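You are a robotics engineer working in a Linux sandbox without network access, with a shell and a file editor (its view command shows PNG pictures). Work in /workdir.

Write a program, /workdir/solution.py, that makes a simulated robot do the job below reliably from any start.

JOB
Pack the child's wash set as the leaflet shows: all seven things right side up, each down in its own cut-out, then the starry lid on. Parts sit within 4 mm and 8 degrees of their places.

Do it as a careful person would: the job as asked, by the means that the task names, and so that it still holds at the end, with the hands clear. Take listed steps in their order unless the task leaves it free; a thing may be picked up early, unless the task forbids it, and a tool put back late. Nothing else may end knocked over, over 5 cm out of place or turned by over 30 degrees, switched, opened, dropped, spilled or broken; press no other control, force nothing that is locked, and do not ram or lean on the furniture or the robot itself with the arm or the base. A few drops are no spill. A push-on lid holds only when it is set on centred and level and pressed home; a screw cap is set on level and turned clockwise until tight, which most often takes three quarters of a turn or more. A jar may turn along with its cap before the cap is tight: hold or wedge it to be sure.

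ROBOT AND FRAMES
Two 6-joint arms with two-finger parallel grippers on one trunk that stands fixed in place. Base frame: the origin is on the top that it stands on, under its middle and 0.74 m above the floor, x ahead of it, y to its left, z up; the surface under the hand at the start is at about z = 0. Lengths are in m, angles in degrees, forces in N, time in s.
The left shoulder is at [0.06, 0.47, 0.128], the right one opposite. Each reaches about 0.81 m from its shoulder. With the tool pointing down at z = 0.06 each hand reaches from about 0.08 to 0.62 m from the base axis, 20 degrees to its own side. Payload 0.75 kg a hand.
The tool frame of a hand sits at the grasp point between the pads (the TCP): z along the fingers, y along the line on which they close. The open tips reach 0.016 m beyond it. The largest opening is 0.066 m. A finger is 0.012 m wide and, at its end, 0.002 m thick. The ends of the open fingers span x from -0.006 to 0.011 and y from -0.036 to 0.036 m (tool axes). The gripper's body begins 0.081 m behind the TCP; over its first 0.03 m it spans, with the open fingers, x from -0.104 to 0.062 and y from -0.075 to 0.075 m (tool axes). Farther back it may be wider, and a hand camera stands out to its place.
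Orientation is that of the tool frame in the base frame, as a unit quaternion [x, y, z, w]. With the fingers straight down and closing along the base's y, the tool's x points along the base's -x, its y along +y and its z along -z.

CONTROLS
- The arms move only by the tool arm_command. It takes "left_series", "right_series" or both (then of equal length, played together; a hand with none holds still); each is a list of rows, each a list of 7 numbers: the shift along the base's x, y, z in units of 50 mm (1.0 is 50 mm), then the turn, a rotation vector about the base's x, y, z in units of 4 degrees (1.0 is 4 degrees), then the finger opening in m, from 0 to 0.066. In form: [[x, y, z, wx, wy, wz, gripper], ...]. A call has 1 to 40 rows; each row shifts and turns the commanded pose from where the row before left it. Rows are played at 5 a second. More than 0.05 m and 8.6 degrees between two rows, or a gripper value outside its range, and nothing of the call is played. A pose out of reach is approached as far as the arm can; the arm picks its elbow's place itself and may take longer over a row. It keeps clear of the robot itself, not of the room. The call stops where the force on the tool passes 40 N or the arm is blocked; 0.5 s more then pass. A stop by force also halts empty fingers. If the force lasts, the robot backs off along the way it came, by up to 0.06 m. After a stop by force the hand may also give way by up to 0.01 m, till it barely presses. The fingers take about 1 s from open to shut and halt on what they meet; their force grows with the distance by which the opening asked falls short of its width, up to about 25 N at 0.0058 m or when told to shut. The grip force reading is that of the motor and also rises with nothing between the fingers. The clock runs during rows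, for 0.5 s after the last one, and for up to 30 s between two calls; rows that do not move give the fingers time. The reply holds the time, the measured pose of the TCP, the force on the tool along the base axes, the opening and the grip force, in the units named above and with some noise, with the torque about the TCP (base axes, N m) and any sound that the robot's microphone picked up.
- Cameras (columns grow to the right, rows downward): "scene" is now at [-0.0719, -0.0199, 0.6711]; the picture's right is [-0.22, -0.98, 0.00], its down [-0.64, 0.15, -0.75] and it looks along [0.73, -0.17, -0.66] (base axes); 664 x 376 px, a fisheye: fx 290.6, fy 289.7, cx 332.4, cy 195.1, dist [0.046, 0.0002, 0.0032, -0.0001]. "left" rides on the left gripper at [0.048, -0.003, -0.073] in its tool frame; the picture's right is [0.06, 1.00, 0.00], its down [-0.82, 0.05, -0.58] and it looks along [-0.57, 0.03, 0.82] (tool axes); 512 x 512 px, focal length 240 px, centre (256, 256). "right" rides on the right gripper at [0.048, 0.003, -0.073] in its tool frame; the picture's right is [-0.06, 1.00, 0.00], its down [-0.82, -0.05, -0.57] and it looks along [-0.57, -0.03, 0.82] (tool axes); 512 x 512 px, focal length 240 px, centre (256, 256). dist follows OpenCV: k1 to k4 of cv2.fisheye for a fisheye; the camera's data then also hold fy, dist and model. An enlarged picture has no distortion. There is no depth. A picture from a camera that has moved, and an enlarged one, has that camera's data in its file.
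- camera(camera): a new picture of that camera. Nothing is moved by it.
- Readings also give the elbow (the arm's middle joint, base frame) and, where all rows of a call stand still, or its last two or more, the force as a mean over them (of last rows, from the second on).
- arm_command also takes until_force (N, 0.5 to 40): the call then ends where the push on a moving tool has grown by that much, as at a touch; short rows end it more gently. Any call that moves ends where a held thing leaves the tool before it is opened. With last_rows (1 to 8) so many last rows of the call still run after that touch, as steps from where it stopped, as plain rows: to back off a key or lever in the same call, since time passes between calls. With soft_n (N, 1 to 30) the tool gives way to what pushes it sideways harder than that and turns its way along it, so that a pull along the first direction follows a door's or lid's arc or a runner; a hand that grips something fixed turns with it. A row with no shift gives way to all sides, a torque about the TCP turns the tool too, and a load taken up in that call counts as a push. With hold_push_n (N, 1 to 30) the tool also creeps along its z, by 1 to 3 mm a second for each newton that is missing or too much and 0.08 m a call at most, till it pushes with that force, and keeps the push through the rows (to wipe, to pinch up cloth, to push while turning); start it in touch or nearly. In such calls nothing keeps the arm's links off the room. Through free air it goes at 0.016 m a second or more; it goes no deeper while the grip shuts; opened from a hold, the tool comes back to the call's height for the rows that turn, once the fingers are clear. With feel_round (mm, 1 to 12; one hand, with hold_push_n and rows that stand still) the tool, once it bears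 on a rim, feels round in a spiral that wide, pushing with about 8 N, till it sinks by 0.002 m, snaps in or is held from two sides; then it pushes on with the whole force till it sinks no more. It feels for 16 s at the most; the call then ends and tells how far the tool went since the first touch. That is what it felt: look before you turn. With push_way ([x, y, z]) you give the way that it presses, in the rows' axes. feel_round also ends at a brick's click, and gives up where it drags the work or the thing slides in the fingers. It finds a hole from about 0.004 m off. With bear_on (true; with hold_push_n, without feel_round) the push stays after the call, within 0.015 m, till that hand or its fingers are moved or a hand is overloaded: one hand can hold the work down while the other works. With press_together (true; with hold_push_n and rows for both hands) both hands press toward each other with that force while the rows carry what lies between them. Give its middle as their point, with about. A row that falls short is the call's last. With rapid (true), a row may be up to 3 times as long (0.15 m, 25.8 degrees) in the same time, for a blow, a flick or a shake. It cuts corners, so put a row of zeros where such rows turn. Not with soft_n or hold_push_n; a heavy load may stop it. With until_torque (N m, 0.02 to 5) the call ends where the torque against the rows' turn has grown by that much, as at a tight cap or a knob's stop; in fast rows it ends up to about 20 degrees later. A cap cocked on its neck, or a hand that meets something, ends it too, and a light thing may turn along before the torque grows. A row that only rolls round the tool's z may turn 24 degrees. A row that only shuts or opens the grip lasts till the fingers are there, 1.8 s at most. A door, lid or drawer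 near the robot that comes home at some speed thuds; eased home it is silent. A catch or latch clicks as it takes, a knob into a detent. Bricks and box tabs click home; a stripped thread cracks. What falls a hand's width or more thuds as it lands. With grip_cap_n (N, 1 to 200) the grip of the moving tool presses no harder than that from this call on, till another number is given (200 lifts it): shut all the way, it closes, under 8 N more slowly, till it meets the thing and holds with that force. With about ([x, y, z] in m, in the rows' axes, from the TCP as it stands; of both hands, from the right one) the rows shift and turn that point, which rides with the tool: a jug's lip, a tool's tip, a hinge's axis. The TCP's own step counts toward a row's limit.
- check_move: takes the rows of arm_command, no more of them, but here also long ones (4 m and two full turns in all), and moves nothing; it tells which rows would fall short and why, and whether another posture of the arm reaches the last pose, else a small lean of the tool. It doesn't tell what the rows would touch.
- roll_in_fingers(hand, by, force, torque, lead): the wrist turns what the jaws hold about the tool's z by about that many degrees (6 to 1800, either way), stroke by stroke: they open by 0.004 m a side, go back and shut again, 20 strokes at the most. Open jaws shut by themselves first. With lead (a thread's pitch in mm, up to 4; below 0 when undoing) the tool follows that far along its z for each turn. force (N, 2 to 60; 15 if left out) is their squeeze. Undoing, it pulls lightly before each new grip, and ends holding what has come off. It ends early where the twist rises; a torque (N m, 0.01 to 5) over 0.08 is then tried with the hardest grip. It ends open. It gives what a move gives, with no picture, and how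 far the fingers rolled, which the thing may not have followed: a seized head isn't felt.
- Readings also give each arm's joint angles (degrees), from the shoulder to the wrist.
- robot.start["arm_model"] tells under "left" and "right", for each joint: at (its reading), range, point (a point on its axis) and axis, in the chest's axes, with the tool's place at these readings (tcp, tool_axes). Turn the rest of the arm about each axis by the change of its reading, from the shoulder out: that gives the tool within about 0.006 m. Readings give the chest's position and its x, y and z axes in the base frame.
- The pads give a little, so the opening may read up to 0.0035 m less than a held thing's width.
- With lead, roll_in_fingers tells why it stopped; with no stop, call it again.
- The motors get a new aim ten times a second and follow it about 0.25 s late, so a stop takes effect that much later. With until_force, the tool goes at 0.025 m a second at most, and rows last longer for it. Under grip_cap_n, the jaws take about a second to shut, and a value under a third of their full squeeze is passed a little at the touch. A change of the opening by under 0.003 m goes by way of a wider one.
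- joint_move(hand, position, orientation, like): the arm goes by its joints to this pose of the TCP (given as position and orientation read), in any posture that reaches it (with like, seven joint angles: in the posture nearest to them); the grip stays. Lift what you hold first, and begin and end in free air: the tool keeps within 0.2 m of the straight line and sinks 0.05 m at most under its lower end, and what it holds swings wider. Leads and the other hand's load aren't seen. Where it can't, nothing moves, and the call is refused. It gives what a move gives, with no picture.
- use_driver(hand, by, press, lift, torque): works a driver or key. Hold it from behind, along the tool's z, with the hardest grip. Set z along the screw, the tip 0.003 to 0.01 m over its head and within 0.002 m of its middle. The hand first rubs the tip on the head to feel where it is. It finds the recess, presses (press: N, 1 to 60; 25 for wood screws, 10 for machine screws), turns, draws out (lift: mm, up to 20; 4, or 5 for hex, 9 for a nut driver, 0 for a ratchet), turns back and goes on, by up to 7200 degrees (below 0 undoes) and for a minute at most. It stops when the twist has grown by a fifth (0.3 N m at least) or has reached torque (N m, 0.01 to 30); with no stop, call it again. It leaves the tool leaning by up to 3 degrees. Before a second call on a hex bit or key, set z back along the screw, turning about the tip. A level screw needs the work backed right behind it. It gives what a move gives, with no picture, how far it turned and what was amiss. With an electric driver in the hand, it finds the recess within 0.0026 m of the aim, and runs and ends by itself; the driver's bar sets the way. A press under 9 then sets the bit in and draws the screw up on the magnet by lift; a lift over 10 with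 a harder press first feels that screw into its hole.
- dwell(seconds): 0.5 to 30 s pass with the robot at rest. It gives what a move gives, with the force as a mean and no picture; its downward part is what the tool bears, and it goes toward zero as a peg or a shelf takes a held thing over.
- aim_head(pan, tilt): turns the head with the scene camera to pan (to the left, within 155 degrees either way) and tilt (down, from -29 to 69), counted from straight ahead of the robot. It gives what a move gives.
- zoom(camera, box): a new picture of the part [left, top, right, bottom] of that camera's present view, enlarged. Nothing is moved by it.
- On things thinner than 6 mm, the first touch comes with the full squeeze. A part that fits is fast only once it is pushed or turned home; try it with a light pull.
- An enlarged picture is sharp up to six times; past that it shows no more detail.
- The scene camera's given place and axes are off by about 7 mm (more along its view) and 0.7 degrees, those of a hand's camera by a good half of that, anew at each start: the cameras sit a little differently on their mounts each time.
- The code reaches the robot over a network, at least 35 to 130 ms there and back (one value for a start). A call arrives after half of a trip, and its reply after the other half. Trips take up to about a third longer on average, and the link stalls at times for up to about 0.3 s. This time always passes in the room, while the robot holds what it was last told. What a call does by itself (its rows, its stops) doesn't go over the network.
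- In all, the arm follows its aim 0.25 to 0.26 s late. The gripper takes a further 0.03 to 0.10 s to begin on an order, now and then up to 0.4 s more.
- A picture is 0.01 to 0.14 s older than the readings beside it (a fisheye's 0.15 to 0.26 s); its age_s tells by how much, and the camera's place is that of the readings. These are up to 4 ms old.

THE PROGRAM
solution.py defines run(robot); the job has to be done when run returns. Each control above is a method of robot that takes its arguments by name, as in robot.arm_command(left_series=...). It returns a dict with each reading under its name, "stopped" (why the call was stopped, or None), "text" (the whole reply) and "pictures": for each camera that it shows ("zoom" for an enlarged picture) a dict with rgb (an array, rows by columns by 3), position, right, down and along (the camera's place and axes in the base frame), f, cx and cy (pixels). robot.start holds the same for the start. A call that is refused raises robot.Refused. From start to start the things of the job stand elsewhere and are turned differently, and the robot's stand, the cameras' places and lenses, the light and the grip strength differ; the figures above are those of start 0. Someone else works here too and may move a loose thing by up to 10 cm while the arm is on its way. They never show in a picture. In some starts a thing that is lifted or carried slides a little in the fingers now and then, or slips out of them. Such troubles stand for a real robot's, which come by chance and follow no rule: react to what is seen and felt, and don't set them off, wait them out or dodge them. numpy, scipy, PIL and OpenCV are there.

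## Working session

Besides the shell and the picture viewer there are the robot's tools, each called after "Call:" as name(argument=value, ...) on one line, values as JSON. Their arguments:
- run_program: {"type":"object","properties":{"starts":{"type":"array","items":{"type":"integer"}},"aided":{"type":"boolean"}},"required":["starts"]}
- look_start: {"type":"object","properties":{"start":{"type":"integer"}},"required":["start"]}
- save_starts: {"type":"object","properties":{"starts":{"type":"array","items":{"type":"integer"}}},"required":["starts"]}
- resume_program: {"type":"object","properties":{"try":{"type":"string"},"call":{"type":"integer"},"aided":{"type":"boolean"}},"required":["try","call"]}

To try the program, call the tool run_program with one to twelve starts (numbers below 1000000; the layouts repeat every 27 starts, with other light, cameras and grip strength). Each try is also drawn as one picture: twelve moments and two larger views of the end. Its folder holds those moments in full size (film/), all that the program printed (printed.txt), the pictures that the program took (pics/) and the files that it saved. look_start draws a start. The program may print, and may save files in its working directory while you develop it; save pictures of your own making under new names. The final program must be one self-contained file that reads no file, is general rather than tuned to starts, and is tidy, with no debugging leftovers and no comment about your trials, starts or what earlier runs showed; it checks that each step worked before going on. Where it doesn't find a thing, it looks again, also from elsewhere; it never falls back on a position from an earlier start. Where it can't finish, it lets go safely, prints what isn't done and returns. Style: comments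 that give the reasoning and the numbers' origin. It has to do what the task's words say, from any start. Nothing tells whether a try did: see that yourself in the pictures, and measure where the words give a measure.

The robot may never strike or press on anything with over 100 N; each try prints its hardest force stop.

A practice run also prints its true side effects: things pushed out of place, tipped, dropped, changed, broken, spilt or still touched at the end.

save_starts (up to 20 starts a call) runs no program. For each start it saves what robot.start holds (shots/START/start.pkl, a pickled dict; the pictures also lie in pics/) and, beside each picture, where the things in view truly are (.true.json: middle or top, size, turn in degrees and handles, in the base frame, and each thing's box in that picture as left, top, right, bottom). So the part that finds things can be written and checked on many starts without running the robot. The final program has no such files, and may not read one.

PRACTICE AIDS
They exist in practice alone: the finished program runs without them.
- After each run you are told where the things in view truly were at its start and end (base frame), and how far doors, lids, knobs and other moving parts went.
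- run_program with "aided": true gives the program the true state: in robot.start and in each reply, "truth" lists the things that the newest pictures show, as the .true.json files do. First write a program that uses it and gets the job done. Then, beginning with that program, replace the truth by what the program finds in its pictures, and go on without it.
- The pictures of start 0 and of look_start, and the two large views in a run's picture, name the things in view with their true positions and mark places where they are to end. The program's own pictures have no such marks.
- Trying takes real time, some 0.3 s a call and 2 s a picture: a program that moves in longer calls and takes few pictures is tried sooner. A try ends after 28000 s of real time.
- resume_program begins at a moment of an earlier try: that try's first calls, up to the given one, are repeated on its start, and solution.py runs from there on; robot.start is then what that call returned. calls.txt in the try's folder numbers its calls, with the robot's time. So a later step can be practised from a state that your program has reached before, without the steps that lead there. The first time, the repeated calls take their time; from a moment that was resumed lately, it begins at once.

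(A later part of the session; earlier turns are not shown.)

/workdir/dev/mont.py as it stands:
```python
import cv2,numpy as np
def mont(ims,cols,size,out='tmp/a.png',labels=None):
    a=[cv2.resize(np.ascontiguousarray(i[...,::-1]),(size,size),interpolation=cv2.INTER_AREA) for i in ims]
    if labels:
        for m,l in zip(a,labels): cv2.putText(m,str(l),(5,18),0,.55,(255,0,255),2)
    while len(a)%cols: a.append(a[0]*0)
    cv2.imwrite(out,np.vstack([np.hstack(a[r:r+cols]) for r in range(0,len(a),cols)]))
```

```bash
cd /workdir && cat src/40_arm.py src/50_plan.py
```

```text
# --------------------------------------------------------------------------------------
# An arm with its gripper and camera
# --------------------------------------------------------------------------------------

# Links as robot.start['arm_model'] has them; the upper arm has a kink of 60 mm.
UPPER_ARM, KINK = np.hypot(60, 300), np.degrees(np.arctan2(60, 300))
FOREARM, HAND = 300.0, 199.8
WIDEST = 66.0


def tool_pose(place, yaw, lean=0.0):
    """Fingers down, their tips leaning toward yaw; the camera is on the side away from yaw."""
    return pose(place, 0, 180 - lean, yaw)


def joint_frames(side, q):
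    """The frames at the shoulder, at the elbow, at the wrist and of the tool."""
    shoulder = pose((60, 470 * side, 128), 0, q[1], -side * q[0])
    elbow = shoulder @ pose((60, 0, 300), 0, q[2])
    wrist = elbow @ pose((0, 0, FOREARM), 0, q[4], -side * q[3])
    return shoulder, elbow, wrist, wrist @ pose((0, 0, HAND), rz=-side * q[5])


def joints_for(side, T):
    """The joint angles for a tool pose, elbow up; None if it is too far."""
    x, y, z = T[:3, 3] - HAND * T[:3, 2] - [60, 470 * side, 128]
    cosine = (x * x + y * y + z * z - UPPER_ARM ** 2 - FOREARM ** 2) / (2 * UPPER_ARM * FOREARM)
    if abs(cosine) >= 1:
        return None
    bend = np.arccos(cosine)
    raised = np.arctan2(np.hypot(x, y), z) - np.arctan2(FOREARM * np.sin(bend), UPPER_ARM + FOREARM * cosine)
    azimuth, raised, bend = np.degrees([np.arctan2(y, x), raised, bend])
    M = pose(ry=raised + bend, rz=azimuth)[:3, :3].T @ T[:3, :3]
    twist, pitch, roll = np.degrees([np.arctan2(M[1, 2], M[0, 2]), np.arccos(np.clip(M[2, 2], -1, 1)),
                                     np.arctan2(M[2, 1], -M[2, 0])])
    return np.array([-side * azimuth, raised - KINK, bend + KINK, -side * twist, pitch, -side * roll])


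class Arm:
    """Poses given to it and told by it are true ones, as far as its cameras have shown them.

    Its joints stick: each moves only while its command leads it by a certain angle, one for
    each way. These leads are added to every path, and are learned anew from every free move.
    """

    SLACK = np.array([0.33, 0.6, 0.45, 0.2, 0.2, 0.45])     # half the span between the leads
    SAG = np.array([0, -0.5, -0.1, 0, -0.1, 0])             # their middle
    TRUST = np.array([0.7, 0.7, 0.7, 0.3, 0.3, 0.4])        # share of one move's miss that is learned
    STILL = np.array([0.015, 0.015, 0.025, 0.05, 0.05, 0.08])   # what the readings resolve

    def __init__(self, robot, hand):
        self.robot, self.hand, self.side = robot, hand, 1 if hand == 'left' else -1
        self.shoulder = np.array([60, 470 * self.side, 128.0])
        self.turn, self.shift = np.eye(3), np.zeros(3)      # from read poses to true ones
        self.levelled, self.gain = False, None
        self.forward, self.backward = self.SAG + self.SLACK, self.SAG - self.SLACK
        self.take_readings(robot.start)
        self.command, self.in_step, self.asked = self.joints, False, WIDEST
        self.given_mount = inverse(self.read) @ camera_pose(robot.start['pictures'][hand])
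        self.mount = self.given_mount
        self.held, self.hold = None, None       # a thing, and its pose in the tool frame

    def take_readings(self, reply):
        self.read = pose(1000 * np.array(reply[self.hand + '_position']))
        self.read[:3, :3] = Rotation.from_quat(reply[self.hand + '_orientation']).as_matrix()
        self.opening = 1000 * reply[self.hand + '_opening']
        CLOCK[0] = reply['time_s']; self.force = reply[self.hand + '_ft_force']  #DBG

    @property
    def joints(self):
        """From the pose, which is read more finely than the joints are."""
        return joints_for(self.side, self.read)

    @property
    def tool(self):
        T = shifted(self.read, self.shift)
        T[:3, :3] = self.turn @ T[:3, :3]
        return T

    def as_read(self, T):
        T = shifted(T, -self.shift)
        T[:3, :3] = self.turn.T @ T[:3, :3]
        return T

    def solve(self, T):
        return joints_for(self.side, self.as_read(T))

    def correct(self, true_tool):
        """The readings are off by a few degrees and mm, and by much the same in all postures."""
        self.turn = true_tool[:3, :3] @ self.read[:3, :3].T
        self.shift = true_tool[:3, 3] - self.read[:3, 3]
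        self.levelled = True

    def rows(self, commands):
        rows, last = [], joint_frames(self.side, self.command)[3]
        for q in commands:
            T = joint_frames(self.side, q)[3]
            step = np.r_[(T - last)[:3, 3], to_step(T @ inverse(last))[3:]]
            parts = int(max(np.linalg.norm(step[:3]) / 48, np.linalg.norm(step[3:]) / 8.4)) + 1
            rows += [(step / parts / [50, 50, 50, 4, 4, 4]).tolist() + [self.asked / 1000]] * parts
            last = T
        return rows

    def play(self, commands):
        rows = self.rows(commands)
        for first in range(0, len(rows), 40):
            reply = self.robot.arm_command(**{self.hand + '_series': rows[first:first + 40]})
            self.take_readings(reply)
            if reply['stopped']:
                self.command, self.in_step = self.joints, False
                raise Setback(f"the {self.hand} arm was stopped: {reply['stopped']}")
        self.command = commands[-1]

    def follow(self, path, free=True):
        """Goes through joint angles, a row for each. free: nothing will be touched."""
        start = self.joints
        at, lead, last_way, commands = start, (self.forward + self.backward) / 2, np.zeros(6), []
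        for q in path:
            way = np.sign(q - at) * (abs(q - at) > self.STILL)
            lead = np.select([way > 0, way < 0], [self.forward, self.backward], lead)
            if not commands:            # take up the slack first, so that all joints set off together
                commands.append(at + lead)
            at, last_way = np.where(way != 0, q, at), np.where(way != 0, way, last_way)
            commands.append(at + lead)
        self.play(commands)
        MOVES.append((CLOCK[0], self.hand, start, np.array(path), commands[-1], self.joints, self.forward.copy(), self.backward.copy(), last_way, free, self.force))  #DBG
        if free:
            short = at - self.joints
            stuck = abs(self.joints - start) < self.STILL
            change = np.clip(np.where(stuck, short + 0.15 * last_way * self.SLACK, self.TRUST * short),
                             -self.SLACK, self.SLACK)
            self.forward = self.forward + change * np.select([last_way > 0, last_way < 0], [1, 0.2 * ~stuck])
            self.backward = self.backward + change * np.select([last_way < 0, last_way > 0], [1, 0.2 * ~stuck])

    def straight(self, goal, step=15.0, free=True):
        """Goes to a nearby pose in a straight line, by so many mm a row."""
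        start = self.tool
        move = np.r_[(goal - start)[:3, 3], to_step(goal @ inverse(start))[3:]]
        count = int(max(np.linalg.norm(move[:3]) / step, np.linalg.norm(move[3:]) / 4)) + 1
        path = []
        for part in np.arange(1, count + 1) / count:
            T = shifted(start, part * move[:3])
            T[:3, :3] = from_step(part * move)[:3, :3] @ start[:3, :3]
            path.append(self.solve(T))
        if any(q is None or abs(q[5] - self.joints[5]) > 90 or abs(q[5]) > 174 for q in path):
            raise Setback(f'the {self.hand} arm is at the end of its reach')
        self.follow(path, free)

    def offset(self, T):
        """From the read pose to another: the shift of the load or the tips, and the turn."""
        point = self.hold[:3, 3] if self.held else Fingers.TIP
        return np.r_[apply(T, point) - apply(self.read, point), yaw_of(T @ inverse(self.read))]

    def nudge(self, goal, free=True):
        """A move of a few mm that leaves the tilt to itself.

        The two joints that tilt the hand move only in jerks of half a degree, 2 mm at the tips.
        """
        start, used = self.joints, np.eye(6)[[0, 1, 2, 5]]
        slopes = np.array([self.offset(joint_frames(self.side, start + 0.1 * joint)[3]) / 0.1 for joint in used])
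        wanted = self.offset(self.as_read(goal))
        move = np.linalg.solve(slopes.T, wanted) @ used
        count = int(np.linalg.norm(wanted[:3]) / 4) + 1
        self.follow([start + move * (n + 1) / count for n in range(count)], free)

    def settle(self, goal, within=0.35):
        """Goes to a nearby pose, and nudges while the readings say that it isn't there."""
        if np.linalg.norm((goal - self.tool)[:3, 3]) > 9 or tilt_of(goal @ inverse(self.tool)) > 0.9:
            self.straight(goal)
        for _ in range(5):
            miss = self.offset(self.as_read(goal))
            note('   settle', miss)  #DBG
            if np.linalg.norm(miss * [1, 1, 0.35, 1]) < within:
                break
            self.nudge(goal)

    def resume(self):
        """At the start and after a stop the commanded pose isn't known; a joint move sets it."""
        T = shifted(self.read, [0, 0, 5])
        reply = self.robot.joint_move(hand=self.hand, position=(T[:3, 3] / 1000).tolist(),
                                      orientation=Rotation.from_matrix(T[:3, :3]).as_quat().tolist())
        self.take_readings(reply)
        self.command, self.in_step = joints_for(self.side, T), not reply['stopped']

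    def grip(self, opening):
        self.asked = float(np.clip(opening, 0, WIDEST))
        self.play([self.command] * 2)

    def look(self, points=None):
        """A picture from the hand, enlarged round these points, with the fingers masked."""
        if points is None:
            data = self.robot.camera(camera=self.hand)['pictures'][self.hand]
        else:
            lens = self.robot.start['pictures'][self.hand]
            local = apply(inverse(self.tool @ self.mount), points)
            pixels = local[:, :2] / np.maximum(local[:, 2:], 20) * lens['f'] + [lens['cx'], lens['cy']]
            box = square_about(pixels, 200, lens['rgb'].shape[1::-1])
            data = self.robot.zoom(camera=self.hand, box=box)['pictures']['zoom']
        self.read = camera_pose(data) @ inverse(self.given_mount)       # the joints creep a little
        if self.gain is None:
            self.gain = white_balance(data['rgb'])
        picture = Picture(data, self.tool @ self.mount, self.gain)
        fingers = Fingers(self.opening)
        for side in (-1, 1):
            wedge = np.vstack([fingers.section(0, side), fingers.section(70, side)])
            carriage = np.vstack([at_height(rectangle(42, 70, -9, side * (self.opening / 2 + 45)), z) for z in (-22, -75)])
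            picture.hidden |= picture.cover(apply(self.tool, wedge), 5) | picture.cover(apply(self.tool, carriage))
        return picture

    def find_fingertips(self):
        """The camera sits some mm off its given place; the fingertips show where it is."""
        self.grip(40)
        fingers = Fingers(self.opening)
        picture = self.look(apply(self.tool, at_height(rectangle(70, 80), 10)))
        picture.hidden[:] = 0
        found = fit(fingers, picture, self.tool, [4, 4, 4, 0.4, 0.4, 0.4], (50, 30, 15, 10, 6, 4))
        note('fingers', self.hand, found.share, to_step(inverse(self.tool) @ found.place), self.gain)  #DBG
        if found.share > 0.7:
            self.mount = inverse(found.place) @ picture.place
        return found.share > 0.7


# --------------------------------------------------------------------------------------
# Keeping clear, and choosing grasps
# --------------------------------------------------------------------------------------

CLEAR = 66.0        # height for carrying: 18 mm over the box's rim, the highest thing near
LEANS = (0, 8, 16, 24, 30, 36, -8, -16, -24)


class Obstacles:
    """Upright or tilted blocks, each grown by a margin for what isn't known about it."""

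    def __init__(self, table, without=(), box_open=False):
        blocks = []

        def add(place, corners, margin):
            low, high = np.min(corners, 0), np.max(corners, 0)
            blocks.append((inverse(place @ pose((low + high) / 2)), (high - low) / 2, margin))

        base = np.eye(4)
        add(base, [(-500, -900, -100), (1200, 900, 0)], 3)                  # the table's top
        add(base, [(0, 0, 0), (0, 0, 700)], 45)                             # the head's pole
        add(base, [(-20, -20, -50), (20, 20, -20)], 60)                     # and its foot
        for y in (-470, 470):                                               # the arms' bases
            add(base, [(-15, y - 75, 0), (135, y + 75, 25)], 35)
            add(base, [(60, y, 0), (60, y, 130)], 80)
        # Walls stand 20 mm or more beyond the table; to its right is another, full of things.
        left, far, right = (table.edges.get(name) or usual
                            for name, usual in (('left', 560), ('far', 780), ('right', 580)))
        add(base, [(-500, left + 20, 0), (1200, left + 300, 900)], 12)
        add(base, [(far + 20, -900, 0), (far + 300, 900, 900)], 12)
        add(base, [(150, -right - 300, 0), (1200, -right - 20, 280)], 10)
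        if table.leaflet is not None:
            add(table.leaflet @ pose(ry=27), [(0, -210, 0), (100, 210, 297)], 12)
        if table.box_place is not None and box_open:
            for x, y in ((1, 0), (-1, 0), (0, 1), (0, -1)):
                wall = rectangle(*((20, 235) if x else (300, 20)), 140 * x, 107.5 * y)
                add(table.box_place, np.vstack([at_height(wall, 0), at_height(wall, Box.RIM)]), 0)
            loose = table.contents(table.box_place)
        else:
            loose = [(table.box, table.box_place)] if table.box_place is not None else []
        for shape, place in loose + list(table.places.items()):
            if shape not in without:
                for solid in shape.solids:
                    add(place, solid.corners, 2)
        frames, self.halves, self.margins = (np.array(column) for column in zip(*blocks))
        self.axes, self.origins = frames[:, :3, :3].reshape(-1, 3).T, frames[:, :3, 3].ravel()

    def distances(self, points):
        """From each point to each block; negative inside."""
        beyond = abs(points @ self.axes + self.origins).reshape(len(points), -1, 3) - self.halves
        outside = np.maximum(beyond, 0)
        deepest = np.maximum(np.maximum(beyond[..., 0], beyond[..., 1]), beyond[..., 2])
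        return np.sqrt(np.einsum('ijk,ijk->ij', outside, outside)) + np.minimum(deepest, 0) - self.margins

    def gap(self, arm, T, q, body):
        """The least gap to the gripper's points (body, in the tool frame) and the links."""
        shoulder, elbow, wrist, tool = joint_frames(arm.side, q)
        links = np.vstack([apply(shoulder, [(0, 0, 290)]), apply(tool, [(0, 0, -150)]),
                           np.linspace(elbow[:3, 3], wrist[:3, 3], 6)])
        return min(self.distances(apply(T, body)).min(), self.distances(links).min() - 40)


def gripper_points(opening):
    """The fingers and, filling out the span given for the body, a cross of three blocks."""
    fingers = Fingers(opening)
    sections = [fingers.section(back, side) for side in (-1, 1)
                for back in (0, 6, 12, 18, 24, 28, 32, 36, 42, 52, 66)]
    rail, camera, bracket = rectangle(52, 150, 2), rectangle(24, 28, 52), rectangle(46, 48, -81)
    blocks = [at_height(outline, z) for outline, heights in
              ((rail, (-81, -108)), (camera, (-64, -88)), (bracket, (-92, -138))) for z in heights]
    return np.vstack(sections + blocks + [[section[1:3].mean(0) for section in sections],
                                          flat_border(rail, -81, 35)[0]])


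def outline_points(thing):
    low, high = thing.corners.min(0), thing.corners.max(0)
    outline = rectangle(*thing.size[:2], *(low + high)[:2] / 2)
    return np.vstack([at_height(outline, 0), flat_border(outline, 0, 30)[0]])


def grasp_of(thing, yaw, lean, roll=0):
    """The tool's pose in the thing's frame: leaning along the thing, and rolled across it.

    The camera sees 65 mm behind the fingers, so a longer thing is held nearer to that end.
    """
    back = max(thing.size[0] / 2 - 58, 0) if thing is not LID else 0
    tips = (-back, 0, thing.grip_z + 0.087 * abs(lean) + 0.15 * abs(roll))
    return (pose((thing.grip_x, 0, 0), rz=yaw) @ pose(tips, rx=roll) @ tool_pose((0, 0, 0), 0, lean)
            @ pose(-Fingers.TIP))


def raised_clear(T, lowest):
    """A tool pose lifted straight up till a point at the height lowest is at CLEAR."""
    return shifted(T, [0, 0, CLEAR - lowest])


def comfortable(q):
    """Within the joints' ranges, with some degrees to spare for corrections."""
    return q is not None and 27 < q[2] < 170 and q[1] < 66 and 15 < q[4] < 119 and abs(q[5]) < 167


def strain(arm, T, lift, body, obstacles):
    """How awkward a pose at the table is, with the rise over it: about 0 to 3, or infinite."""
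    above = shifted(T, [0, 0, lift])
    q, q_above = arm.solve(T), arm.solve(above)
    if not (comfortable(q) and comfortable(q_above)) or abs(q[5] - q_above[5]) > 90:
        return np.inf
    gap = obstacles.gap(arm, T, q, body)
    if gap < -4:
        return np.inf
    lean = 180 - tilt_of(T)
    stretch = max(50 - min(q[2], q_above[2]), 0)
    return (lean / 33) ** 2 + (stretch / 25) ** 2 + 1.2 * np.exp(-gap / 2.5) + (q[5] / 400) ** 2


class Move:
    """One pick and put: the arm, its grasp and opening, the thing's pose to be, and the cost."""

    def __init__(self, cost, arm=None, grasp=None, opening=None, goal=None):
        self.cost, self.arm, self.grasp, self.opening, self.goal = cost, arm, grasp, opening, goal


class Planner:
    """Finds the easiest way to get a thing from where it lies to its place in the box."""

    def __init__(self, table, arms, thing):
        self.table, self.arms, self.thing = table, arms, thing
        self.start, self.home = table.places[thing], table.box_place @ HOMES[thing]
        in_box = thing is not LID and (abs(apply(inverse(table.box_place), self.start[:3, 3])[:2]) < [130, 98]).all()
        self.outside = Obstacles(table, [thing])
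        self.inside = Obstacles(table, [thing], box_open=thing is not LID)
        self.around_start = self.inside if in_box else self.outside
        self.yaws = range(0, 360, 360 // ROUND if thing.turns == ROUND or thing is LID else 180)
        self.openings = [min(thing.width + room, WIDEST) for room in (18, 8)]
        self.bodies = {opening: gripper_points(opening) for opening in self.openings + [thing.width + 3]}
        self.known = {}

    def cost(self, arm, place, key, yaw, lean, roll, opening, obstacles):
        key = (arm, key, yaw % 360, lean, roll, opening)
            lift = CLEAR - place[2, 3]
            self.known[key] = strain(arm, place @ grasp_of(self.thing, yaw, lean, roll), lift,
                                     self.bodies[opening], obstacles)

    def best(self, start, start_key, goal, goal_key, limit=np.inf):
        """The cheapest single move under a limit. The keys name the poses, to spare work."""
        best = Move(limit)
        before = self.around_start if start_key == 'start' else self.outside
        after = self.inside if goal_key == 'home' else self.outside
        turns = range(0, 360, 360 // self.thing.turns)
        # A rolled grasp reaches farther but holds askew; it only serves to fetch a thing nearer.
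        rolls = (0, 8, -8, 15, -15) if goal_key != 'home' and len(self.yaws) == 2 else (0,)
        for arm in self.arms:
            for lean in LEANS:
                if 2 * (lean / 33) ** 2 >= best.cost:
                    continue
                for yaw in self.yaws:
                    pick, roll, opening = min(
                        (self.cost(arm, start, start_key, yaw, lean, roll, opening, before)
                         + 0.4 * narrow + abs(roll) / 10, roll, opening)
                        for roll in rolls for narrow, opening in enumerate(self.openings))
                    if pick >= best.cost:
                        continue
                    for turn in turns:
                        cost = pick + self.cost(arm, goal, goal_key, yaw + turn, lean, 0,
                                                self.thing.width + 3, after) + 0.1 * (lean < 0)
                        if cost < best.cost:
                            best = Move(cost, arm, grasp_of(self.thing, yaw, lean, roll), opening,
                                        goal @ pose(rz=turn))
        return best

    def free_spots(self):
        """Poses on the table between the two arms where the thing would have room."""
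        outline = outline_points(self.thing)
        spots = [pose((x, y, 0), rz=yaw) for x in range(100, 540, 40) for y in range(-240, 300, 40)
                 for yaw in (range(0, 360 // self.thing.turns, 30))]
        spots = [s for s in spots if self.outside.distances(apply(s, outline))[:, 1:].min() > 14]
        return sorted(spots, key=lambda s: np.linalg.norm((s[:2, 3] - [260, 0]) * [0.6, 1]))

    def plan(self, detour=1.5):
        """Straight home if that is easy enough, else to a spot from which it will be."""
        best = self.best(self.start, 'start', self.home, 'home')
        best.final, total = True, best.cost
        for n, spot in enumerate(self.free_spots() if total > detour + 1 else []):
            if total <= detour + 1 or (n > 250 and np.isfinite(total)):
                break
            onward = self.best(spot, n, self.home, 'home', total - detour)
            if onward.arm:
                there = self.best(self.start, 'start', spot, n, total - detour - onward.cost)
                if there.arm:
                    best, total = there, there.cost + onward.cost + detour
                    best.final = False
        if not best.arm:
            raise Setback(f'no hand can get at the {self.thing.name} and its place')
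        return best


def sweep(arm, goal, turn, via, share):
    """Tool poses, a row apart, along an arc about the shoulder, with the load kept level.

    turn: of the tool about the vertical. via: a place on the way, or None, and share: how
    much of the turn is made before it.
    """
    start = arm.tool
    rest = to_step(pose(rz=-turn) @ goal @ inverse(start)) * [0, 0, 0, 1, 1, 1]
    stops = [(start[:3, 3], 0)] + ([] if via is None else [(via, share)]) + [(goal[:3, 3], 1)]
    stops = np.array([(np.hypot(x, y), np.arctan2(y, x), z, part)
                      for (x, y, z), part in ((place - arm.shoulder, part) for place, part in stops)])
    poses = []
    for a, b in zip(stops, stops[1:]):
        length = np.linalg.norm((b - a)[:3] * [1, max(a[0], b[0]), 1])
        count = int(max(length / 30, (b - a)[3] * np.hypot(turn, np.linalg.norm(rest)) / 6.5)) + 1
        for along in np.r_[np.arange(count) + 0.5, count] / count:      # half steps at both ends
            radius, azimuth, z, part = a + (b - a) * along
            T = pose(rz=turn * part) @ from_step(rest * part) @ start
            T[:3, 3] = arm.shoulder + [radius * np.cos(azimuth), radius * np.sin(azimuth), z]
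            poses.append(T)
    return poses


def travel(arm, goal, obstacles):
    """Takes the hand, with what it holds, to a pose in free air by the first clear way."""
    body = gripper_points(max(arm.opening, arm.asked))
    if arm.held:
        body = np.vstack([body, apply(arm.hold, outline_points(arm.held))])
    if arm.solve(goal) is None:
        raise Setback(f'the {arm.hand} arm is at the end of its reach')
    enough = min(8, obstacles.gap(arm, arm.tool, arm.joints, body) - 2,
                 obstacles.gap(arm, goal, arm.solve(goal), body) - 2)
    turn = wrap(yaw_of(goal @ pose(rz=90)) - yaw_of(arm.tool @ pose(rz=90)))
    height = max(arm.tool[2, 3], goal[2, 3])
    vias = [(None, 0)] + [(np.array([x, arm.side * y, z]), share)
                          for z in (height, max(height, 210)) for x, y in ((300, 200), (300, 80), (380, 330), (240, 300), (230, 130))
                          for share in (0.5, 0, 1)]
    best, best_gap = None, enough - 8
    for via, share in vias:
        for whole_turn in (turn, turn - np.copysign(360, turn)):
            path, gap = [arm.joints], np.inf
            for T in sweep(arm, goal, whole_turn, via, share):
                q = arm.solve(T)
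                if q is None or q[2] < 20 or q[4] > 124 or abs(q[5]) > 174 or abs(q - path[-1]).max() > 30:
                    gap = -np.inf
                else:
                    path.append(q)
                    gap = min(gap, obstacles.gap(arm, T, q, body))
                if gap <= best_gap:
                    break
            if gap > best_gap:
                best, best_gap = path[1:], gap
        if best_gap >= enough:
            break
    note('travel', arm.hand, goal[:3, 3], 'via', via, 'gap', best_gap, 'of', enough, 'rows', best and len(best))  #DBG
    if best is None:
        raise Setback(f'the {arm.hand} arm has no clear way')
    arm.follow(best)
```

```bash
cd /workdir && cat src/60_job.py src/90_run.py; cat dev/v.py dev/runlib.py dev/exp.py dev/build.py
```

```text
# --------------------------------------------------------------------------------------
# The job
# --------------------------------------------------------------------------------------

NEAR = [6, 6, 6, 1.5, 1.5, 5]           # spread of a guess for a thing under the hand
TRACKED = [2, 2, 2, 0.5, 0.5, 0.5]      # and for one just seen, after a small move
GAP = 4.0                               # height over the edge at which a thing is lined up


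def margin_round(shape, place, margin):
    """The corners of a block round a shape."""
    low, high = shape.corners.min(0), shape.corners.max(0)
    outline = rectangle(*(shape.size[:2] + 2 * margin), *(low + high)[:2] / 2)
    return apply(place, np.vstack([at_height(outline, 0), at_height(outline, high[2])]))


def misfit(thing, place, goal):
    """How far, sideways, the worst corner of a thing's foot is from where it should be."""
    corners = np.zeros((1, 3)) if thing.turns == ROUND else outline_points(thing)[:4]
    return abs(apply(inverse(goal) @ place, corners) - corners)[:, :2].max()


def tool_to_bring(arm, place, goal):
    """The tool pose that brings the held thing from a place to a goal.

    A slight tilt does no harm and isn't measured well, so it is left as it is.
    """
    step = to_step(inverse(place) @ goal)
    step[3:5] *= abs(step[3:5]) > (0.3 if arm.held is LID else 1.2)
    step[5] *= arm.held.turns != ROUND
    return place @ from_step(step) @ inverse(place) @ arm.tool


class Job:
    def __init__(self, robot):
        self.robot, self.table = robot, Table(robot)
        self.arms = [Arm(robot, 'left'), Arm(robot, 'right')]
        self.lid_on = False

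    # ---- getting ready

    def park(self, arm):
        """Up and to the side, where the head sees the whole table past it."""
        if not arm.in_step:
            arm.resume()
        goal = tool_pose((300, 400 * arm.side - 20, 300), 0)
        if np.linalg.norm((arm.tool - goal)[:3, 3]) > 30:
            travel(arm, goal, Obstacles(self.table))

    def level(self, arm):
        """Learns how far the arm's readings are off, from a view of the box."""
        box, place = self.table.box, self.table.box_place
        way = unit((place[:3, 3] - arm.shoulder) * [1, 1, 0])
        for back, height, lean in ((75, 200, 15), (150, 180, 25), (230, 160, 35), (300, 150, 40)):
            view = tool_pose(place[:3, 3] - back * way + [0, 0, height], np.degrees(np.arctan2(way[1], way[0])), lean)
            q = arm.solve(view)
            if not comfortable(q) or q[2] < 45:
                continue
            arm.asked = WIDEST
            travel(arm, view, Obstacles(self.table))
            picture = arm.look()
            found = locate(box, picture, place, 60, range(-9, 10, 3), [15, 15, 15, 4, 4, 4],
                           picture.mask(self.table.contents(place), 12), (-10, 10), 20)
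            note('level', arm.hand, found and (found.score, found.share, found.hits))  #DBG
            if found and found.share > 0.6:
                arm.correct(place @ inverse(found.place) @ arm.tool)
                note('   error', arm.shift, Rotation.from_matrix(arm.turn).as_rotvec(degrees=True))  #DBG
                return
        raise Setback(f"the {arm.hand} hand's camera doesn't find the box")

    # ---- picking up

    def sight(self, arm, thing, move):
        """Finds the thing under the hovering hand, provided that nobody has moved it."""
        expected = self.table.places[thing]
        picture = arm.look(margin_round(thing, expected, 35))
        yaws = [0] if thing.turns == ROUND else [half + by for half in range(0, 360, 360 // thing.turns)
                                                  for by in (-6, -3, 0, 3, 6)]
        found = locate(thing, picture, expected, 24, yaws, NEAR, heights=(-6, 0, 6))
        note('sight', thing.name, found and (found.score, found.share, found.hits, to_step(inverse(expected) @ found.place)))  #DBG
        if not found or found.share < 0.5:
            raise Setback(f"the {thing.name} isn't where it was")
        if abs(yaw_of(inverse(expected) @ found.place)) > 90:       # a carton, the other way round
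            move.grasp, move.goal = pose(rz=180) @ move.grasp, move.goal @ pose(rz=180)
        return found.place

    def track(self, arm, thing, place):
        """The thing's pose from a new picture, after a short move of the hand."""
        picture = arm.look(margin_round(thing, place, 10))
        found = fit(thing, picture, place, [3, 3, 3, 1, 1, 1], (12, 8, 5, 3, 3))
        note('track', thing.name, found.share, found.hits, to_step(inverse(place) @ found.place))  #DBG
        if found.share < 0.4:
            raise Setback(f'I lost sight of the {thing.name}')
        return found.place

    def pick(self, thing, move):
        arm, expected = move.arm, self.table.places[thing]
        arm.asked = move.opening
        hover = raised_clear(expected @ move.grasp, expected[2, 3])
        travel(arm, hover, Obstacles(self.table))
        place = self.sight(arm, thing, move)
        # First to just over the thing, then round it, with a fresh look at each height.
        for height in (thing.size[2] - thing.grip_z + 6, 0):
            goal = shifted(place @ move.grasp, [0, 0, height])
            arm.settle(goal, 1.2)
            place = self.track(arm, thing, place)
        goal = place @ move.grasp
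        if np.linalg.norm((goal - arm.tool)[:3, 3]) > 1.5:
            arm.settle(goal, 1.0)
        hold = inverse(arm.tool) @ place
        arm.grip(0)
        note('gripped', thing.name, arm.opening, to_step(move.grasp @ hold))  #DBG
        if not -5 < arm.opening - thing.width < 4:      # the pads give by up to 3.5 mm
            raise Setback(f'the fingers closed to {arm.opening:.0f} mm on the {thing.name}')
        arm.held, arm.hold = thing, shifted(hold, [0, -apply(hold, [thing.grip_x, 0, thing.grip_z])[1], 0])
        arm.straight(shifted(arm.tool, [0, 0, CLEAR - expected[2, 3]]), free=False)
        self.check_grip(arm)
        if thing is not LID:
            self.find_held(arm, arm.look(margin_round(thing, arm.tool @ arm.hold, 12)), 4)

    def check_grip(self, arm):
        if arm.opening < arm.held.width - 6:
            raise Setback(f'the {arm.held.name} slipped out of the fingers')

    def find_held(self, arm, picture, doubt):
        """The held thing's pose. It may have slid between the pads, or swung about them."""
        thing, guess = arm.held, arm.tool @ arm.hold
        tips = inverse(arm.hold) @ pose(Fingers.TIP)
        spread = spread_about(tips, np.multiply(doubt, [1, 0.4, 1, 0.8, 1.5, 0.5]))
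        best = fit(thing, picture, guess, spread, (12, 8, 5, 3, 3))
        slides = [pose((x, 0, z), ry=swing) for swing in (0, -10, 10, -22, 22)
                  for z in (0, 5) for x in (0, -6, 6)]
        for slide in slides if best.share < 0.7 else []:
            found = fit(thing, picture, guess, spread_about(tips, [8, 2, 8, 6, 20, 3]),
                        (14, 10, 6, 4, 3, 3), start=guess @ tips @ slide @ inverse(tips))
            if found.share > best.share + 0.08:
                best = found
            if best.share > 0.8:
                break
        note('held', thing.name, best.share, best.hits, to_step(inverse(guess) @ best.place), 'sd', np.sqrt(np.diag(best.covariance)), arm.opening)  #DBG
        if best.share < 0.35:
            raise Setback(f"I can't make out the {thing.name} in the fingers")
        arm.hold = inverse(arm.tool) @ best.place
        return best.place

    # ---- putting down

    def carry(self, arm, goal):
        travel(arm, raised_clear(goal, goal[2, 3]) @ inverse(arm.hold), Obstacles(self.table, [arm.held]))
        self.check_grip(arm)

    def let_go(self, arm, room):
        """Opens by so many mm and rises till the fingertips are clear of everything."""
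        width = arm.held.width if arm.held else arm.opening
        arm.held = None
        arm.grip(max(width + room, arm.asked))
        tips = apply(arm.tool, Fingers.TIP)[2]
        if tips < CLEAR + 20:
            arm.straight(shifted(arm.tool, [0, 0, max(CLEAR + 8 - tips, 30)]), free=False)

    def put_on_table(self, arm, goal):
        thing = arm.held
        self.carry(arm, goal)
        if thing is not LID:
            self.find_held(arm, arm.look(margin_round(thing, arm.tool @ arm.hold, 12)), 2)
        # The table's height under the hand is known to some 6 mm only. The arm is soft, at
        # 0.5 N a mm, so aiming that much too low sets the thing down gently.
        arm.settle(shifted(goal, [0, 0, 14]) @ inverse(arm.hold), 2)
        arm.straight(shifted(goal, [0, 0, -6]) @ inverse(arm.hold), 5, free=False)
        self.table.places[thing] = goal
        self.let_go(arm, 10)

    def see_both(self, arm, box_place, home):
        """The held thing and the box, from one picture, so that the camera's errors cancel."""
        thing, table = arm.held, self.table
        picture = arm.look(np.vstack([margin_round(thing, arm.tool @ arm.hold, 10),
                                      margin_round(thing, box_place @ home, 60)]))
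        place = self.find_held(arm, picture, 1)
        hidden = picture.mask([(thing, place)] + table.contents(box_place), 5)
        found = fit(table.box, picture, box_place, spread_about(home, TRACKED), (10, 6, 4, 3, 3), hidden)
        note('box', found.share, found.hits, to_step(inverse(box_place @ home) @ found.place @ home), 'sd', np.sqrt(np.diag(found.covariance)))  #DBG
        if found.share < 0.35:
            raise Setback('I lost sight of the box')
        return place, found.place

    def lower_into(self, arm, see, box_place, home, depth):
        """Lines the held thing up just over its place and lowers it; again if it catches."""
        thing = arm.held
        place = arm.tool @ arm.hold
        over = home @ pose((0, 0, depth + GAP))
        for attempt in range(5):
            for look in range(7):
                goal = tool_to_bring(arm, place, box_place @ over)
                if look or attempt:
                    arm.settle(goal)
                else:           # the first move is a long one, and so is aimed a little high
                    arm.settle(shifted(goal, [0, 0, 3]), 1.0)
                self.check_grip(arm)
                place, box_place = see(arm, box_place, home)
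                height = (inverse(box_place @ over) @ place)[2, 3]
                note('  lined', misfit(thing, place, box_place @ over), to_step(inverse(box_place @ over) @ place))  #DBG
                if misfit(thing, place, box_place @ over) < 0.5 + 0.1 * look and height < 2.5:
                    break
            arm.nudge(tool_to_bring(arm, place, box_place @ home), free=False)
            place, box_place = see(arm, box_place, home)
            left = apply(inverse(box_place @ home) @ place, outline_points(thing))[:, 2].max()
            note('  lowered', left, to_step(inverse(box_place @ home) @ place), arm.force)  #DBG
            if left < depth - 4:
                if left > 2.5:
                    arm.nudge(shifted(arm.tool, [0, 0, -left]), free=False)
                return box_place
            arm.nudge(shifted(arm.tool, [0, 0, GAP + max(depth - left, 0)]), free=False)
            place, box_place = see(arm, box_place, home)
        raise Setback(f"the {thing.name} doesn't go down into its place")

    def put_in_box(self, arm, goal):
        thing, table = arm.held, self.table
        home = inverse(table.box_place) @ goal
        self.carry(arm, goal)
        picture = arm.look()
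        place = self.find_held(arm, picture, 2)
        hidden = picture.mask([(thing, place)] + table.contents(table.box_place), 6)
        found = fit(table.box, picture, table.box_place, NEAR, (24, 24, 15, 8, 4, 3, 3), hidden)
        if found.share < 0.75:
            other = locate(table.box, picture, table.box_place, 30, (-4, -2, 0, 2, 4), NEAR, hidden, (-5, 5), 8)
            found = max(found, other or found, key=lambda f: f.share)
        note('box sight', found and (found.score, found.share, found.hits, to_step(inverse(table.box_place) @ found.place)))  #DBG
        if not found or found.share < 0.5:
            raise Setback("the box isn't where it was")
        box_place = self.lower_into(arm, self.see_both, found.place, home, Box.INSERT - Box.FLOOR)
        self.let_go(arm, 4)     # the box's wall leaves some fingers no more room than this
        self.check_seat(arm, thing, box_place, home)

    def check_seat(self, arm, thing, box_place, home):
        table = self.table
        picture = arm.look(margin_round(thing, box_place @ home, 90))
        hidden = picture.mask([(thing, box_place @ home)] + table.contents(box_place), 6)
        box_place = fit(table.box, picture, box_place, NEAR, (12, 8, 5, 3, 3), hidden).place
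        found = fit(thing, picture, box_place @ home, [2, 2, 4, 2, 2, 2], (10, 8, 5, 3, 3))
        off = inverse(box_place @ home) @ found.place
        note('seat', thing.name, found.share, found.hits, to_step(off))  #DBG
        if found.share < 0.35 or np.linalg.norm(off[:3, 3]) > 4 or tilt_of(off) > 5:
            raise Setback(f"the {thing.name} isn't down in its cut-out")
        table.set_packed(table.packed + [thing])
        del table.places[thing]

    # ---- the lid: it hides the box from the hand, so the head does the looking

    def see_lid(self, arm, box_place, home):
        table, guess = self.table, arm.tool @ arm.hold
        picture = table.head.look(np.vstack([margin_round(LID, guess, 15), margin_round(table.box, box_place, 15)]))
        picture.hidden |= arm_mask(picture, arm)
        beneath = picture.mask([(table.box, box_place)], 3) & (1 - picture.cover(apply(guess, LID.solids[0].corners[4:]), 0))
        found = fit(LID, picture, guess, [6, 6, 6, 2, 2, 2], (12, 8, 5, 3, 3), beneath)
        if found.share < 0.6:
            found = locate(LID, picture, guess, 30, range(-9, 10, 3), [6, 6, 10, 5, 5, 4], beneath, (-8, 8), 10)
        if not found:
            raise Setback('I lost sight of the lid')
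        arm.hold = inverse(arm.tool) @ found.place
        box = fit(table.box, picture, box_place, [2, 2, 0.05, 0.02, 0.02, 1], (8, 5, 3, 3),
                  picture.mask([(LID, found.place)], 8))
        note('lid', found.share, found.hits, to_step(inverse(guess) @ found.place), 'box', box.share, box.hits, to_step(inverse(box_place) @ box.place))  #DBG
        if box.share < 0.4:
            raise Setback("the box isn't where it was")
        return found.place, box.place

    def look_at_box(self):
        """The box's pose as exactly as the head can tell it."""
        table = self.table
        picture = table.head.look(margin_round(table.box, table.box_place, 15))
        found = fit(table.box, picture, table.box_place, ON_TABLE, (8, 5, 3, 3),
                    picture.mask(table.contents(table.box_place)))
        note('box close', found.share, found.hits, to_step(inverse(table.box_place) @ found.place))  #DBG
        return found.place

    def put_lid_on(self, arm, goal, box_place):
        self.carry(arm, goal)
        self.see_lid(arm, box_place, HOMES[LID])
        box_place = self.lower_into(arm, self.see_lid, box_place, HOMES[LID], Box.RIM - HOMES[LID][2, 3])
        self.table.places[LID] = box_place @ HOMES[LID]
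        self.let_go(arm, 16)
        self.park(arm)
        self.check_lid(box_place)

    def check_lid(self, box_place):
        table = self.table
        picture = table.head.look(margin_round(LID, box_place @ HOMES[LID], 25))
        lid = fit(LID, picture, box_place @ HOMES[LID], [3, 3, 6, 2, 2, 1], (10, 8, 5, 3, 3))
        box = fit(table.box, picture, box_place, [3, 3, 0.05, 0.02, 0.02, 1], (8, 5, 3, 3),
                  picture.mask([(LID, lid.place)], 8))
        off = inverse(box.place @ HOMES[LID]) @ lid.place
        note('lid seat', lid.share, box.share, to_step(off))  #DBG
        if lid.share < 0.4 or np.linalg.norm(off[:3, 3]) > 4 or tilt_of(off) > 1.5:
            raise Setback("the lid isn't down on the box")
        self.lid_on = True

    # ---- the whole

    def done(self, thing):
        return self.lid_on if thing is LID else thing in self.table.packed

    def advance(self, thing):
        """One look over the table and one move of the thing: home, or to where it can go home from."""
        for arm in self.arms:
            self.park(arm)
        self.table.survey(thing)
        box_place = self.look_at_box() if thing is LID else None
        move = Planner(self.table, self.arms, thing).plan()
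        if not move.arm.levelled:
            self.level(move.arm)
            move = Planner(self.table, [arm for arm in self.arms], thing).plan()
            if not move.arm.levelled:
                self.level(move.arm)
        note('MOVE', thing.name, move.arm.hand, move.cost, move.final, 'lean', 180 - tilt_of(move.grasp), 'opening', move.opening)  #DBG
        self.pick(thing, move)
        if not move.final:
            self.put_on_table(move.arm, move.goal)
        elif thing is LID:
            self.put_lid_on(move.arm, move.goal, box_place)
        else:
            self.put_in_box(move.arm, move.goal)

    def make_safe(self):
        """After a setback: sets down what is still held, and gets the hands clear of the table."""
        for arm in self.arms:
            try:
                if not arm.in_step:
                    arm.resume()
                if arm.held and arm.opening > arm.held.width - 6:
                    foot = (arm.tool @ arm.hold)[2, 3]
                    arm.straight(shifted(arm.tool, [0, 0, max(CLEAR - foot, 0)]), free=False)
                    self.put_on_table(arm, self.table.places[arm.held])
                elif apply(arm.tool, Fingers.TIP)[2] < CLEAR:
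                    arm.held = None
                    self.let_go(arm, 4)
                arm.held = None
            except (Setback, self.robot.Refused) as trouble:
                print(f'While getting clear: {trouble}.')

    def run(self):
        for arm in self.arms:
            self.park(arm)
            arm.find_fingertips()
        for thing in THINGS + [LID]:
            for _ in range(6):
                try:
                    self.advance(thing)
                except (Setback, self.robot.Refused) as trouble:
                    print(f'Setback: {trouble}.')
                    note('SETBACK', trouble)  #DBG
                    self.make_safe()
                if self.done(thing):
                    break
            else:
                break
        for arm in self.arms:
            self.park(arm)
        undone = [thing.name for thing in THINGS + [LID] if not self.done(thing)]
        print('Not done: ' + ', '.join(undone) + '.' if undone else 'The set is packed and the lid is on.')


def arm_mask(picture, arm):
    """What the gripper and forearm hide from the head."""
    _, elbow, wrist, _ = joint_frames(arm.side, arm.joints)
    cube = np.vstack([at_height(rectangle(90, 90), z) for z in (-45, 45)])
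    elbow, wrist = elbow[:3, 3] + cube, wrist[:3, 3] + cube
    gripper = apply(arm.tool, gripper_points(arm.opening))
    return (picture.cover(gripper, 5) | picture.cover(np.vstack([elbow, wrist]))
            | picture.cover(np.vstack([wrist, apply(arm.tool, cube - [0, 0, 130])])))


def run(robot):
    try:  #DBG
        Job(robot).run()  #DBG
    finally:  #DBG
        print('time', CLOCK[0]); dbg_save()  #DBG
    return  #DBG
    Job(robot).run()
# python3 dev/v.py RUN size cols  t1 t2 ... (times) or i12 (index)
import sys
exec(open('/workdir/dev/runlib.py').read())
r=Run(sys.argv[1]); size=int(sys.argv[2]); cols=int(sys.argv[3]); idx=[]
for a in sys.argv[4:]:
    if a[0]=='i': idx.append(int(a[1:]))
    else:
        f=r.at(float(a))
        if not f:
            f=[max(q['index'] for q in r.fits if q['t']<float(a))+1]
        idx+=f
mont([r.show(i,2 if size>600 else 1) for i in idx],min(cols,len(idx)),size,labels=idx); print(idx)
exec(open('/workdir/dev/lib.py').read())
import json,os
from PIL import Image
class Run:
    def __init__(s,name):
        s.dir=sorted(glob.glob('/workdir/runs/'+name+'*'))[-1]
        d=pickle.load(open(s.dir+'/fits.pkl','rb')); s.fits,s.moves=d[:2]; s.locates=d[2] if len(d)>2 else []
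        s.files=[f for f in sorted(glob.glob(s.dir+'/pics/*.png'),key=lambda f:int(os.path.basename(f).split('_')[0])) if not os.path.basename(f).startswith('000_')]
    def data(s,i):
        f=s.files[i]; j=json.load(open(f[:-4]+'.json')); j['rgb']=np.array(Image.open(f).convert('RGB')); return j
    def picture(s,rec):
        j=s.data(rec['index']); p=Picture(j,rec['place'],rec['gain']); p.draw=[]
        p.hidden=cv2.imdecode(rec['hidden'],0); return p
    def shape(s,rec):
        n=rec['name']
        if n=='box': return Box({t:o for t,o in CUT_OUTS.items() if t.name in rec['cuts']})
        if n=='fingers': return Fingers(40)
        return [t for t in THINGS+[LID] if t.name==n][0]
    def show(s,i,scale=1,hid=False):
        recs=[r for r in s.fits if r['index']==i]
        if not recs: return s.data(i)['rgb']
        p=s.picture(recs[0]); last={}
        for r in recs:
            if r['name'] not in last or r['share']>last[r['name']]['share']: last[r['name']]=r
        p.draw=[r['draw'] for r in last.values()]
        if hid: p.rgb[cv2.imdecode(recs[-1]['hidden'],0)>0]*=0.6
        return overlay(p,scale)
    def at(s,t,name=None):
        return sorted({r['index'] for r in s.fits+s.locates if abs(r['t']-t)<0.06 and (name is None or r['name']==name)})
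# python3 dev/exp.py FILE : builds solution.py from the library plus an experiment's run()
import glob,sys
t=''.join(open(f).read() for f in sorted(glob.glob('/workdir/src/[1-8]*.py')))+'\n'+open(sys.argv[1]).read()
open('/workdir/solution.py','w').write(t); compile(t,'solution.py','exec')
import glob,sys
final='final' in sys.argv
t=''.join(open(f).read() for f in sorted(glob.glob('/workdir/src/*.py')))
if final: t=''.join(l for l in t.splitlines(True) if '#DBG' not in l)
open('/workdir/solution.py','w').write(t); compile(t,'solution.py','exec'); print(len(t.splitlines()),'lines')
```

```bash
cd /workdir && cat dev/lib.py | head -60; grep -v -E "settle|search" runs/011_start11/log.txt | head -30; python3 dev/v.py 011_start11 640 2 26.6
```

```text
import glob,pickle,sys,time
for f in sorted(glob.glob('/workdir/src/[1-8]*.py')): exec(compile(open(f).read(),f,'exec'))
np.set_printoptions(precision=2,suppress=True,linewidth=200)
sys.path.insert(0,'/workdir/dev')
from mont import mont
def overlay(p,scale=1):
    im=cv2.resize(np.clip(p.rgb,0,255).astype('u1'),None,fx=scale,fy=scale)
    for px,seen,found,hits,*_ in p.draw:
        for a,b,f,h in zip(px,seen,found,hits):
            q=tuple((((b if h else a)+.5)*scale*16-8).astype(int).tolist())
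            cv2.circle(im,q,20,(0,255,0) if h else (255,0,0) if f else (0,0,255),-1,cv2.LINE_AA,4)
    return im
   0.9 travel left [300.0 380.0 300.0] via None gap 22.54 of 8 rows 4
   3.9 fingers left 1.00 [1.5 1.3 3.7 0.1 0.2 0.4] [0.9 1.0 1.2]
   4.9 travel right [300.0 -420.0 300.0] via None gap 52.78 of 8 rows 6
   8.4 fingers right 0.99 [-2.2 -4.2 1.8 -0.2 -0.0 -0.6] [0.9 1.0 1.2]
   8.4 leaflet [524.1 -119.0 -3.0] 0.75
   8.4 leaflet [517.1 -115.5 -3.0] 0.76
   8.4 edges {'left': np.float64(572.0), 'far': np.float64(777.0), 'right': np.float64(623.0)} correction [1.4 -3.9 5.2 -0.5 -0.1 0.1]
   8.4 travel left [245.4 54.0 200.0] via None gap 36.53 of 8 rows 16
  21.2 level left 0.76 0.80 583
  21.2    error [6.6 13.6 -3.8] [2.5 1.4 -0.9]
  21.2 MOVE toothbrush carton left 1.09 True lean 8.00 opening 40
  21.2 travel left [604.5 214.2 93.9] via None gap 22.43 of 8 rows 17
  26.6 sight toothbrush carton 0.66 0.42 80 [8.3 7.0 -1.8 -0.1 -1.8 -0.2]
  26.6 SETBACK the toothbrush carton isn't where it was
  26.6 travel left [300.0 380.0 300.0] via None gap 32.81 of 8 rows 15
  30.9 MOVE toothbrush carton left 1.10 True lean 8.00 opening 40
  30.9 travel left [604.6 214.3 94.0] via None gap 34.53 of 8 rows 15
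  39.1 sight toothbrush carton None
  39.1 SETBACK the toothbrush carton isn't where it was
  39.1 travel left [300.0 380.0 300.0] via None gap 32.81 of 8 rows 15
  43.5 MOVE toothbrush carton left 1.10 True lean 8.00 opening 40
  43.5 travel left [604.6 214.2 94.0] via None gap 36.70 of 8 rows 15
  51.3 sight toothbrush carton None
  51.3 SETBACK the toothbrush carton isn't where it was
  51.3 travel left [300.0 380.0 300.0] via None gap 32.81 of 8 rows 15
  55.6 MOVE toothbrush carton left 1.10 True lean 8.00 opening 40
  55.6 travel left [604.6 214.3 94.0] via None gap 34.80 of 8 rows 15
  64.0 sight toothbrush carton None
  64.0 SETBACK the toothbrush carton isn't where it was
  64.0 travel left [300.0 380.0 300.0] via None gap 32.81 of 8 rows 15
[6]
```

View /workdir/tmp/a.png

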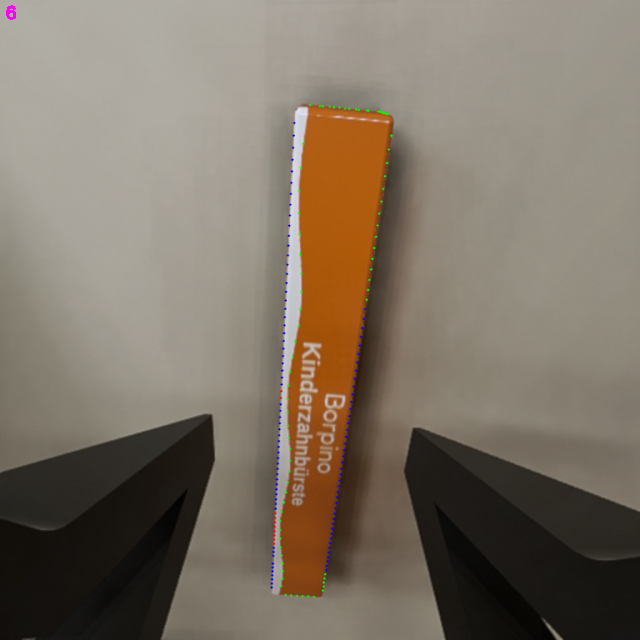

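```bash
cd /workdir && grep -v -E "settle|search" runs/011_start1/log.txt | grep -n -B14 -A8 -m1 "left the tool" | cut -c1-220; ls runs/011_start1; grep -n "left the" runs/011_start1/calls.txt | head; for r in runs/011_* runs/009* runs/008* ; do echo $r $(grep -c SETBACK $r/log.txt) $(grep SETBACK $r/log.txt | cut -c15-70 | sort | uniq -c | tr '\n' ';'); done
```

```text
134- 266.6   lined 1.87 [1.0 -1.8 0.4 0.1 -1.3 -0.1]
135- 268.5 held soap carton 0.85 88 [-0.1 -0.0 0.0 -0.0 0.4 -0.0] sd [0.1 0.1 0.3 0.4 0.3 0.2] 43.10
136- 268.5 box 0.98 44 [0.2 -1.4 -0.9 0.3 0.2 0.2] sd [0.2 0.3 0.5 0.3 0.3 0.2]
137- 268.5   lowered 4.01 [1.1 -0.3 3.0 1.0 -1.1 0.0] [-2.1, 10.3, 1.4]
138- 272.6 seat soap carton 0.88 101 [0.9 -1.4 -1.1 0.1 2.1 -0.5]
139- 272.6 travel left [300.0 380.0 300.0] via None gap 28.51 of 8 rows 28
140- 279.4 MOVE cream tin left 0.47 True lean 8.00 opening 66
141- 279.4 travel left [504.8 136.7 93.9] via None gap 34.38 of 8 rows 15
142- 285.4 sight cream tin 0.84 0.92 33 [1.3 0.9 0.7 -0.4 -0.5 0.4]
143- 289.6 track cream tin 0.89 32 [-0.2 0.6 0.0 -0.2 -0.6 0.1]
144- 291.0 track cream tin 0.94 34 [0.0 0.3 0.2 0.0 0.1 0.0]
145- 292.7 gripped cream tin 46.10 [-1.0 0.9 -0.1 0.3 0.3 0.2]
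146- 294.5 held cream tin 0.92 23 [0.5 -0.3 1.4 0.0 0.0 -0.0] sd [0.3 0.2 0.3 0.4 0.6 2.0] 46.10
147- 294.5 travel left [302.0 -78.5 92.6] via None gap 15.30 of 8 rows 12
148: 297.5 SETBACK the left arm was stopped: stopped in row 11 (left hand): the held thing left the tool; the commanded pose is now the measured one
149- 301.1 travel left [300.0 380.0 300.0] via None gap 35.92 of 8 rows 19
150- 305.8 SETBACK I can't see the cream tin
151- 305.8 SETBACK I can't see the cream tin
152- 305.8 SETBACK I can't see the cream tin
153- 305.8 SETBACK I can't see the cream tin
154- 305.8 SETBACK I can't see the cream tin
calls.txt
film
film.png
fits.pkl
log.txt
pics
printed.txt
solution.py
runs/011_start0 0
runs/011_start1 6 5 I can't see the cream tin; 1 the left arm was stopped: stopped in row 11 (left hand);
runs/011_start10 6 5 I can't see the lid; 1 the lid isn't down on the box;
runs/011_start11 6 6 the toothbrush carton isn't where it was;
runs/011_start2 0
runs/011_start3 0
runs/011_start4 1 1 I lost sight of the toothbrush carton;
runs/011_start5 0
runs/011_start6 0
runs/011_start7 6 6 the shampoo doesn't go down into its place;
runs/011_start8 6 5 I can't see the lid; 1 the lid isn't down on the box;
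runs/011_start9 6 1 the left arm is at the end of its reach; 5 the shampoo isn't where it was;
runs/009_start20 6 6 the soap carton isn't where it was;
runs/009_start25 2 1 I lost sight of the soap carton; 1 the box isn't where it was;
runs/008_start1
runs/008_start16
runs/008_start20
runs/008_start25grep: runs/008_start1/log.txt: No such file or directory
grep: runs/008_start1/log.txt: No such file or directory
grep: runs/008_start16/log.txt: No such file or directory
grep: runs/008_start16/log.txt: No such file or directory
grep: runs/008_start20/log.txt: No such file or directory
grep: runs/008_start20/log.txt: No such file or directory
grep: runs/008_start25/log.txt: No such file or directory
grep: runs/008_start25/log.txt: No such file or directory
```

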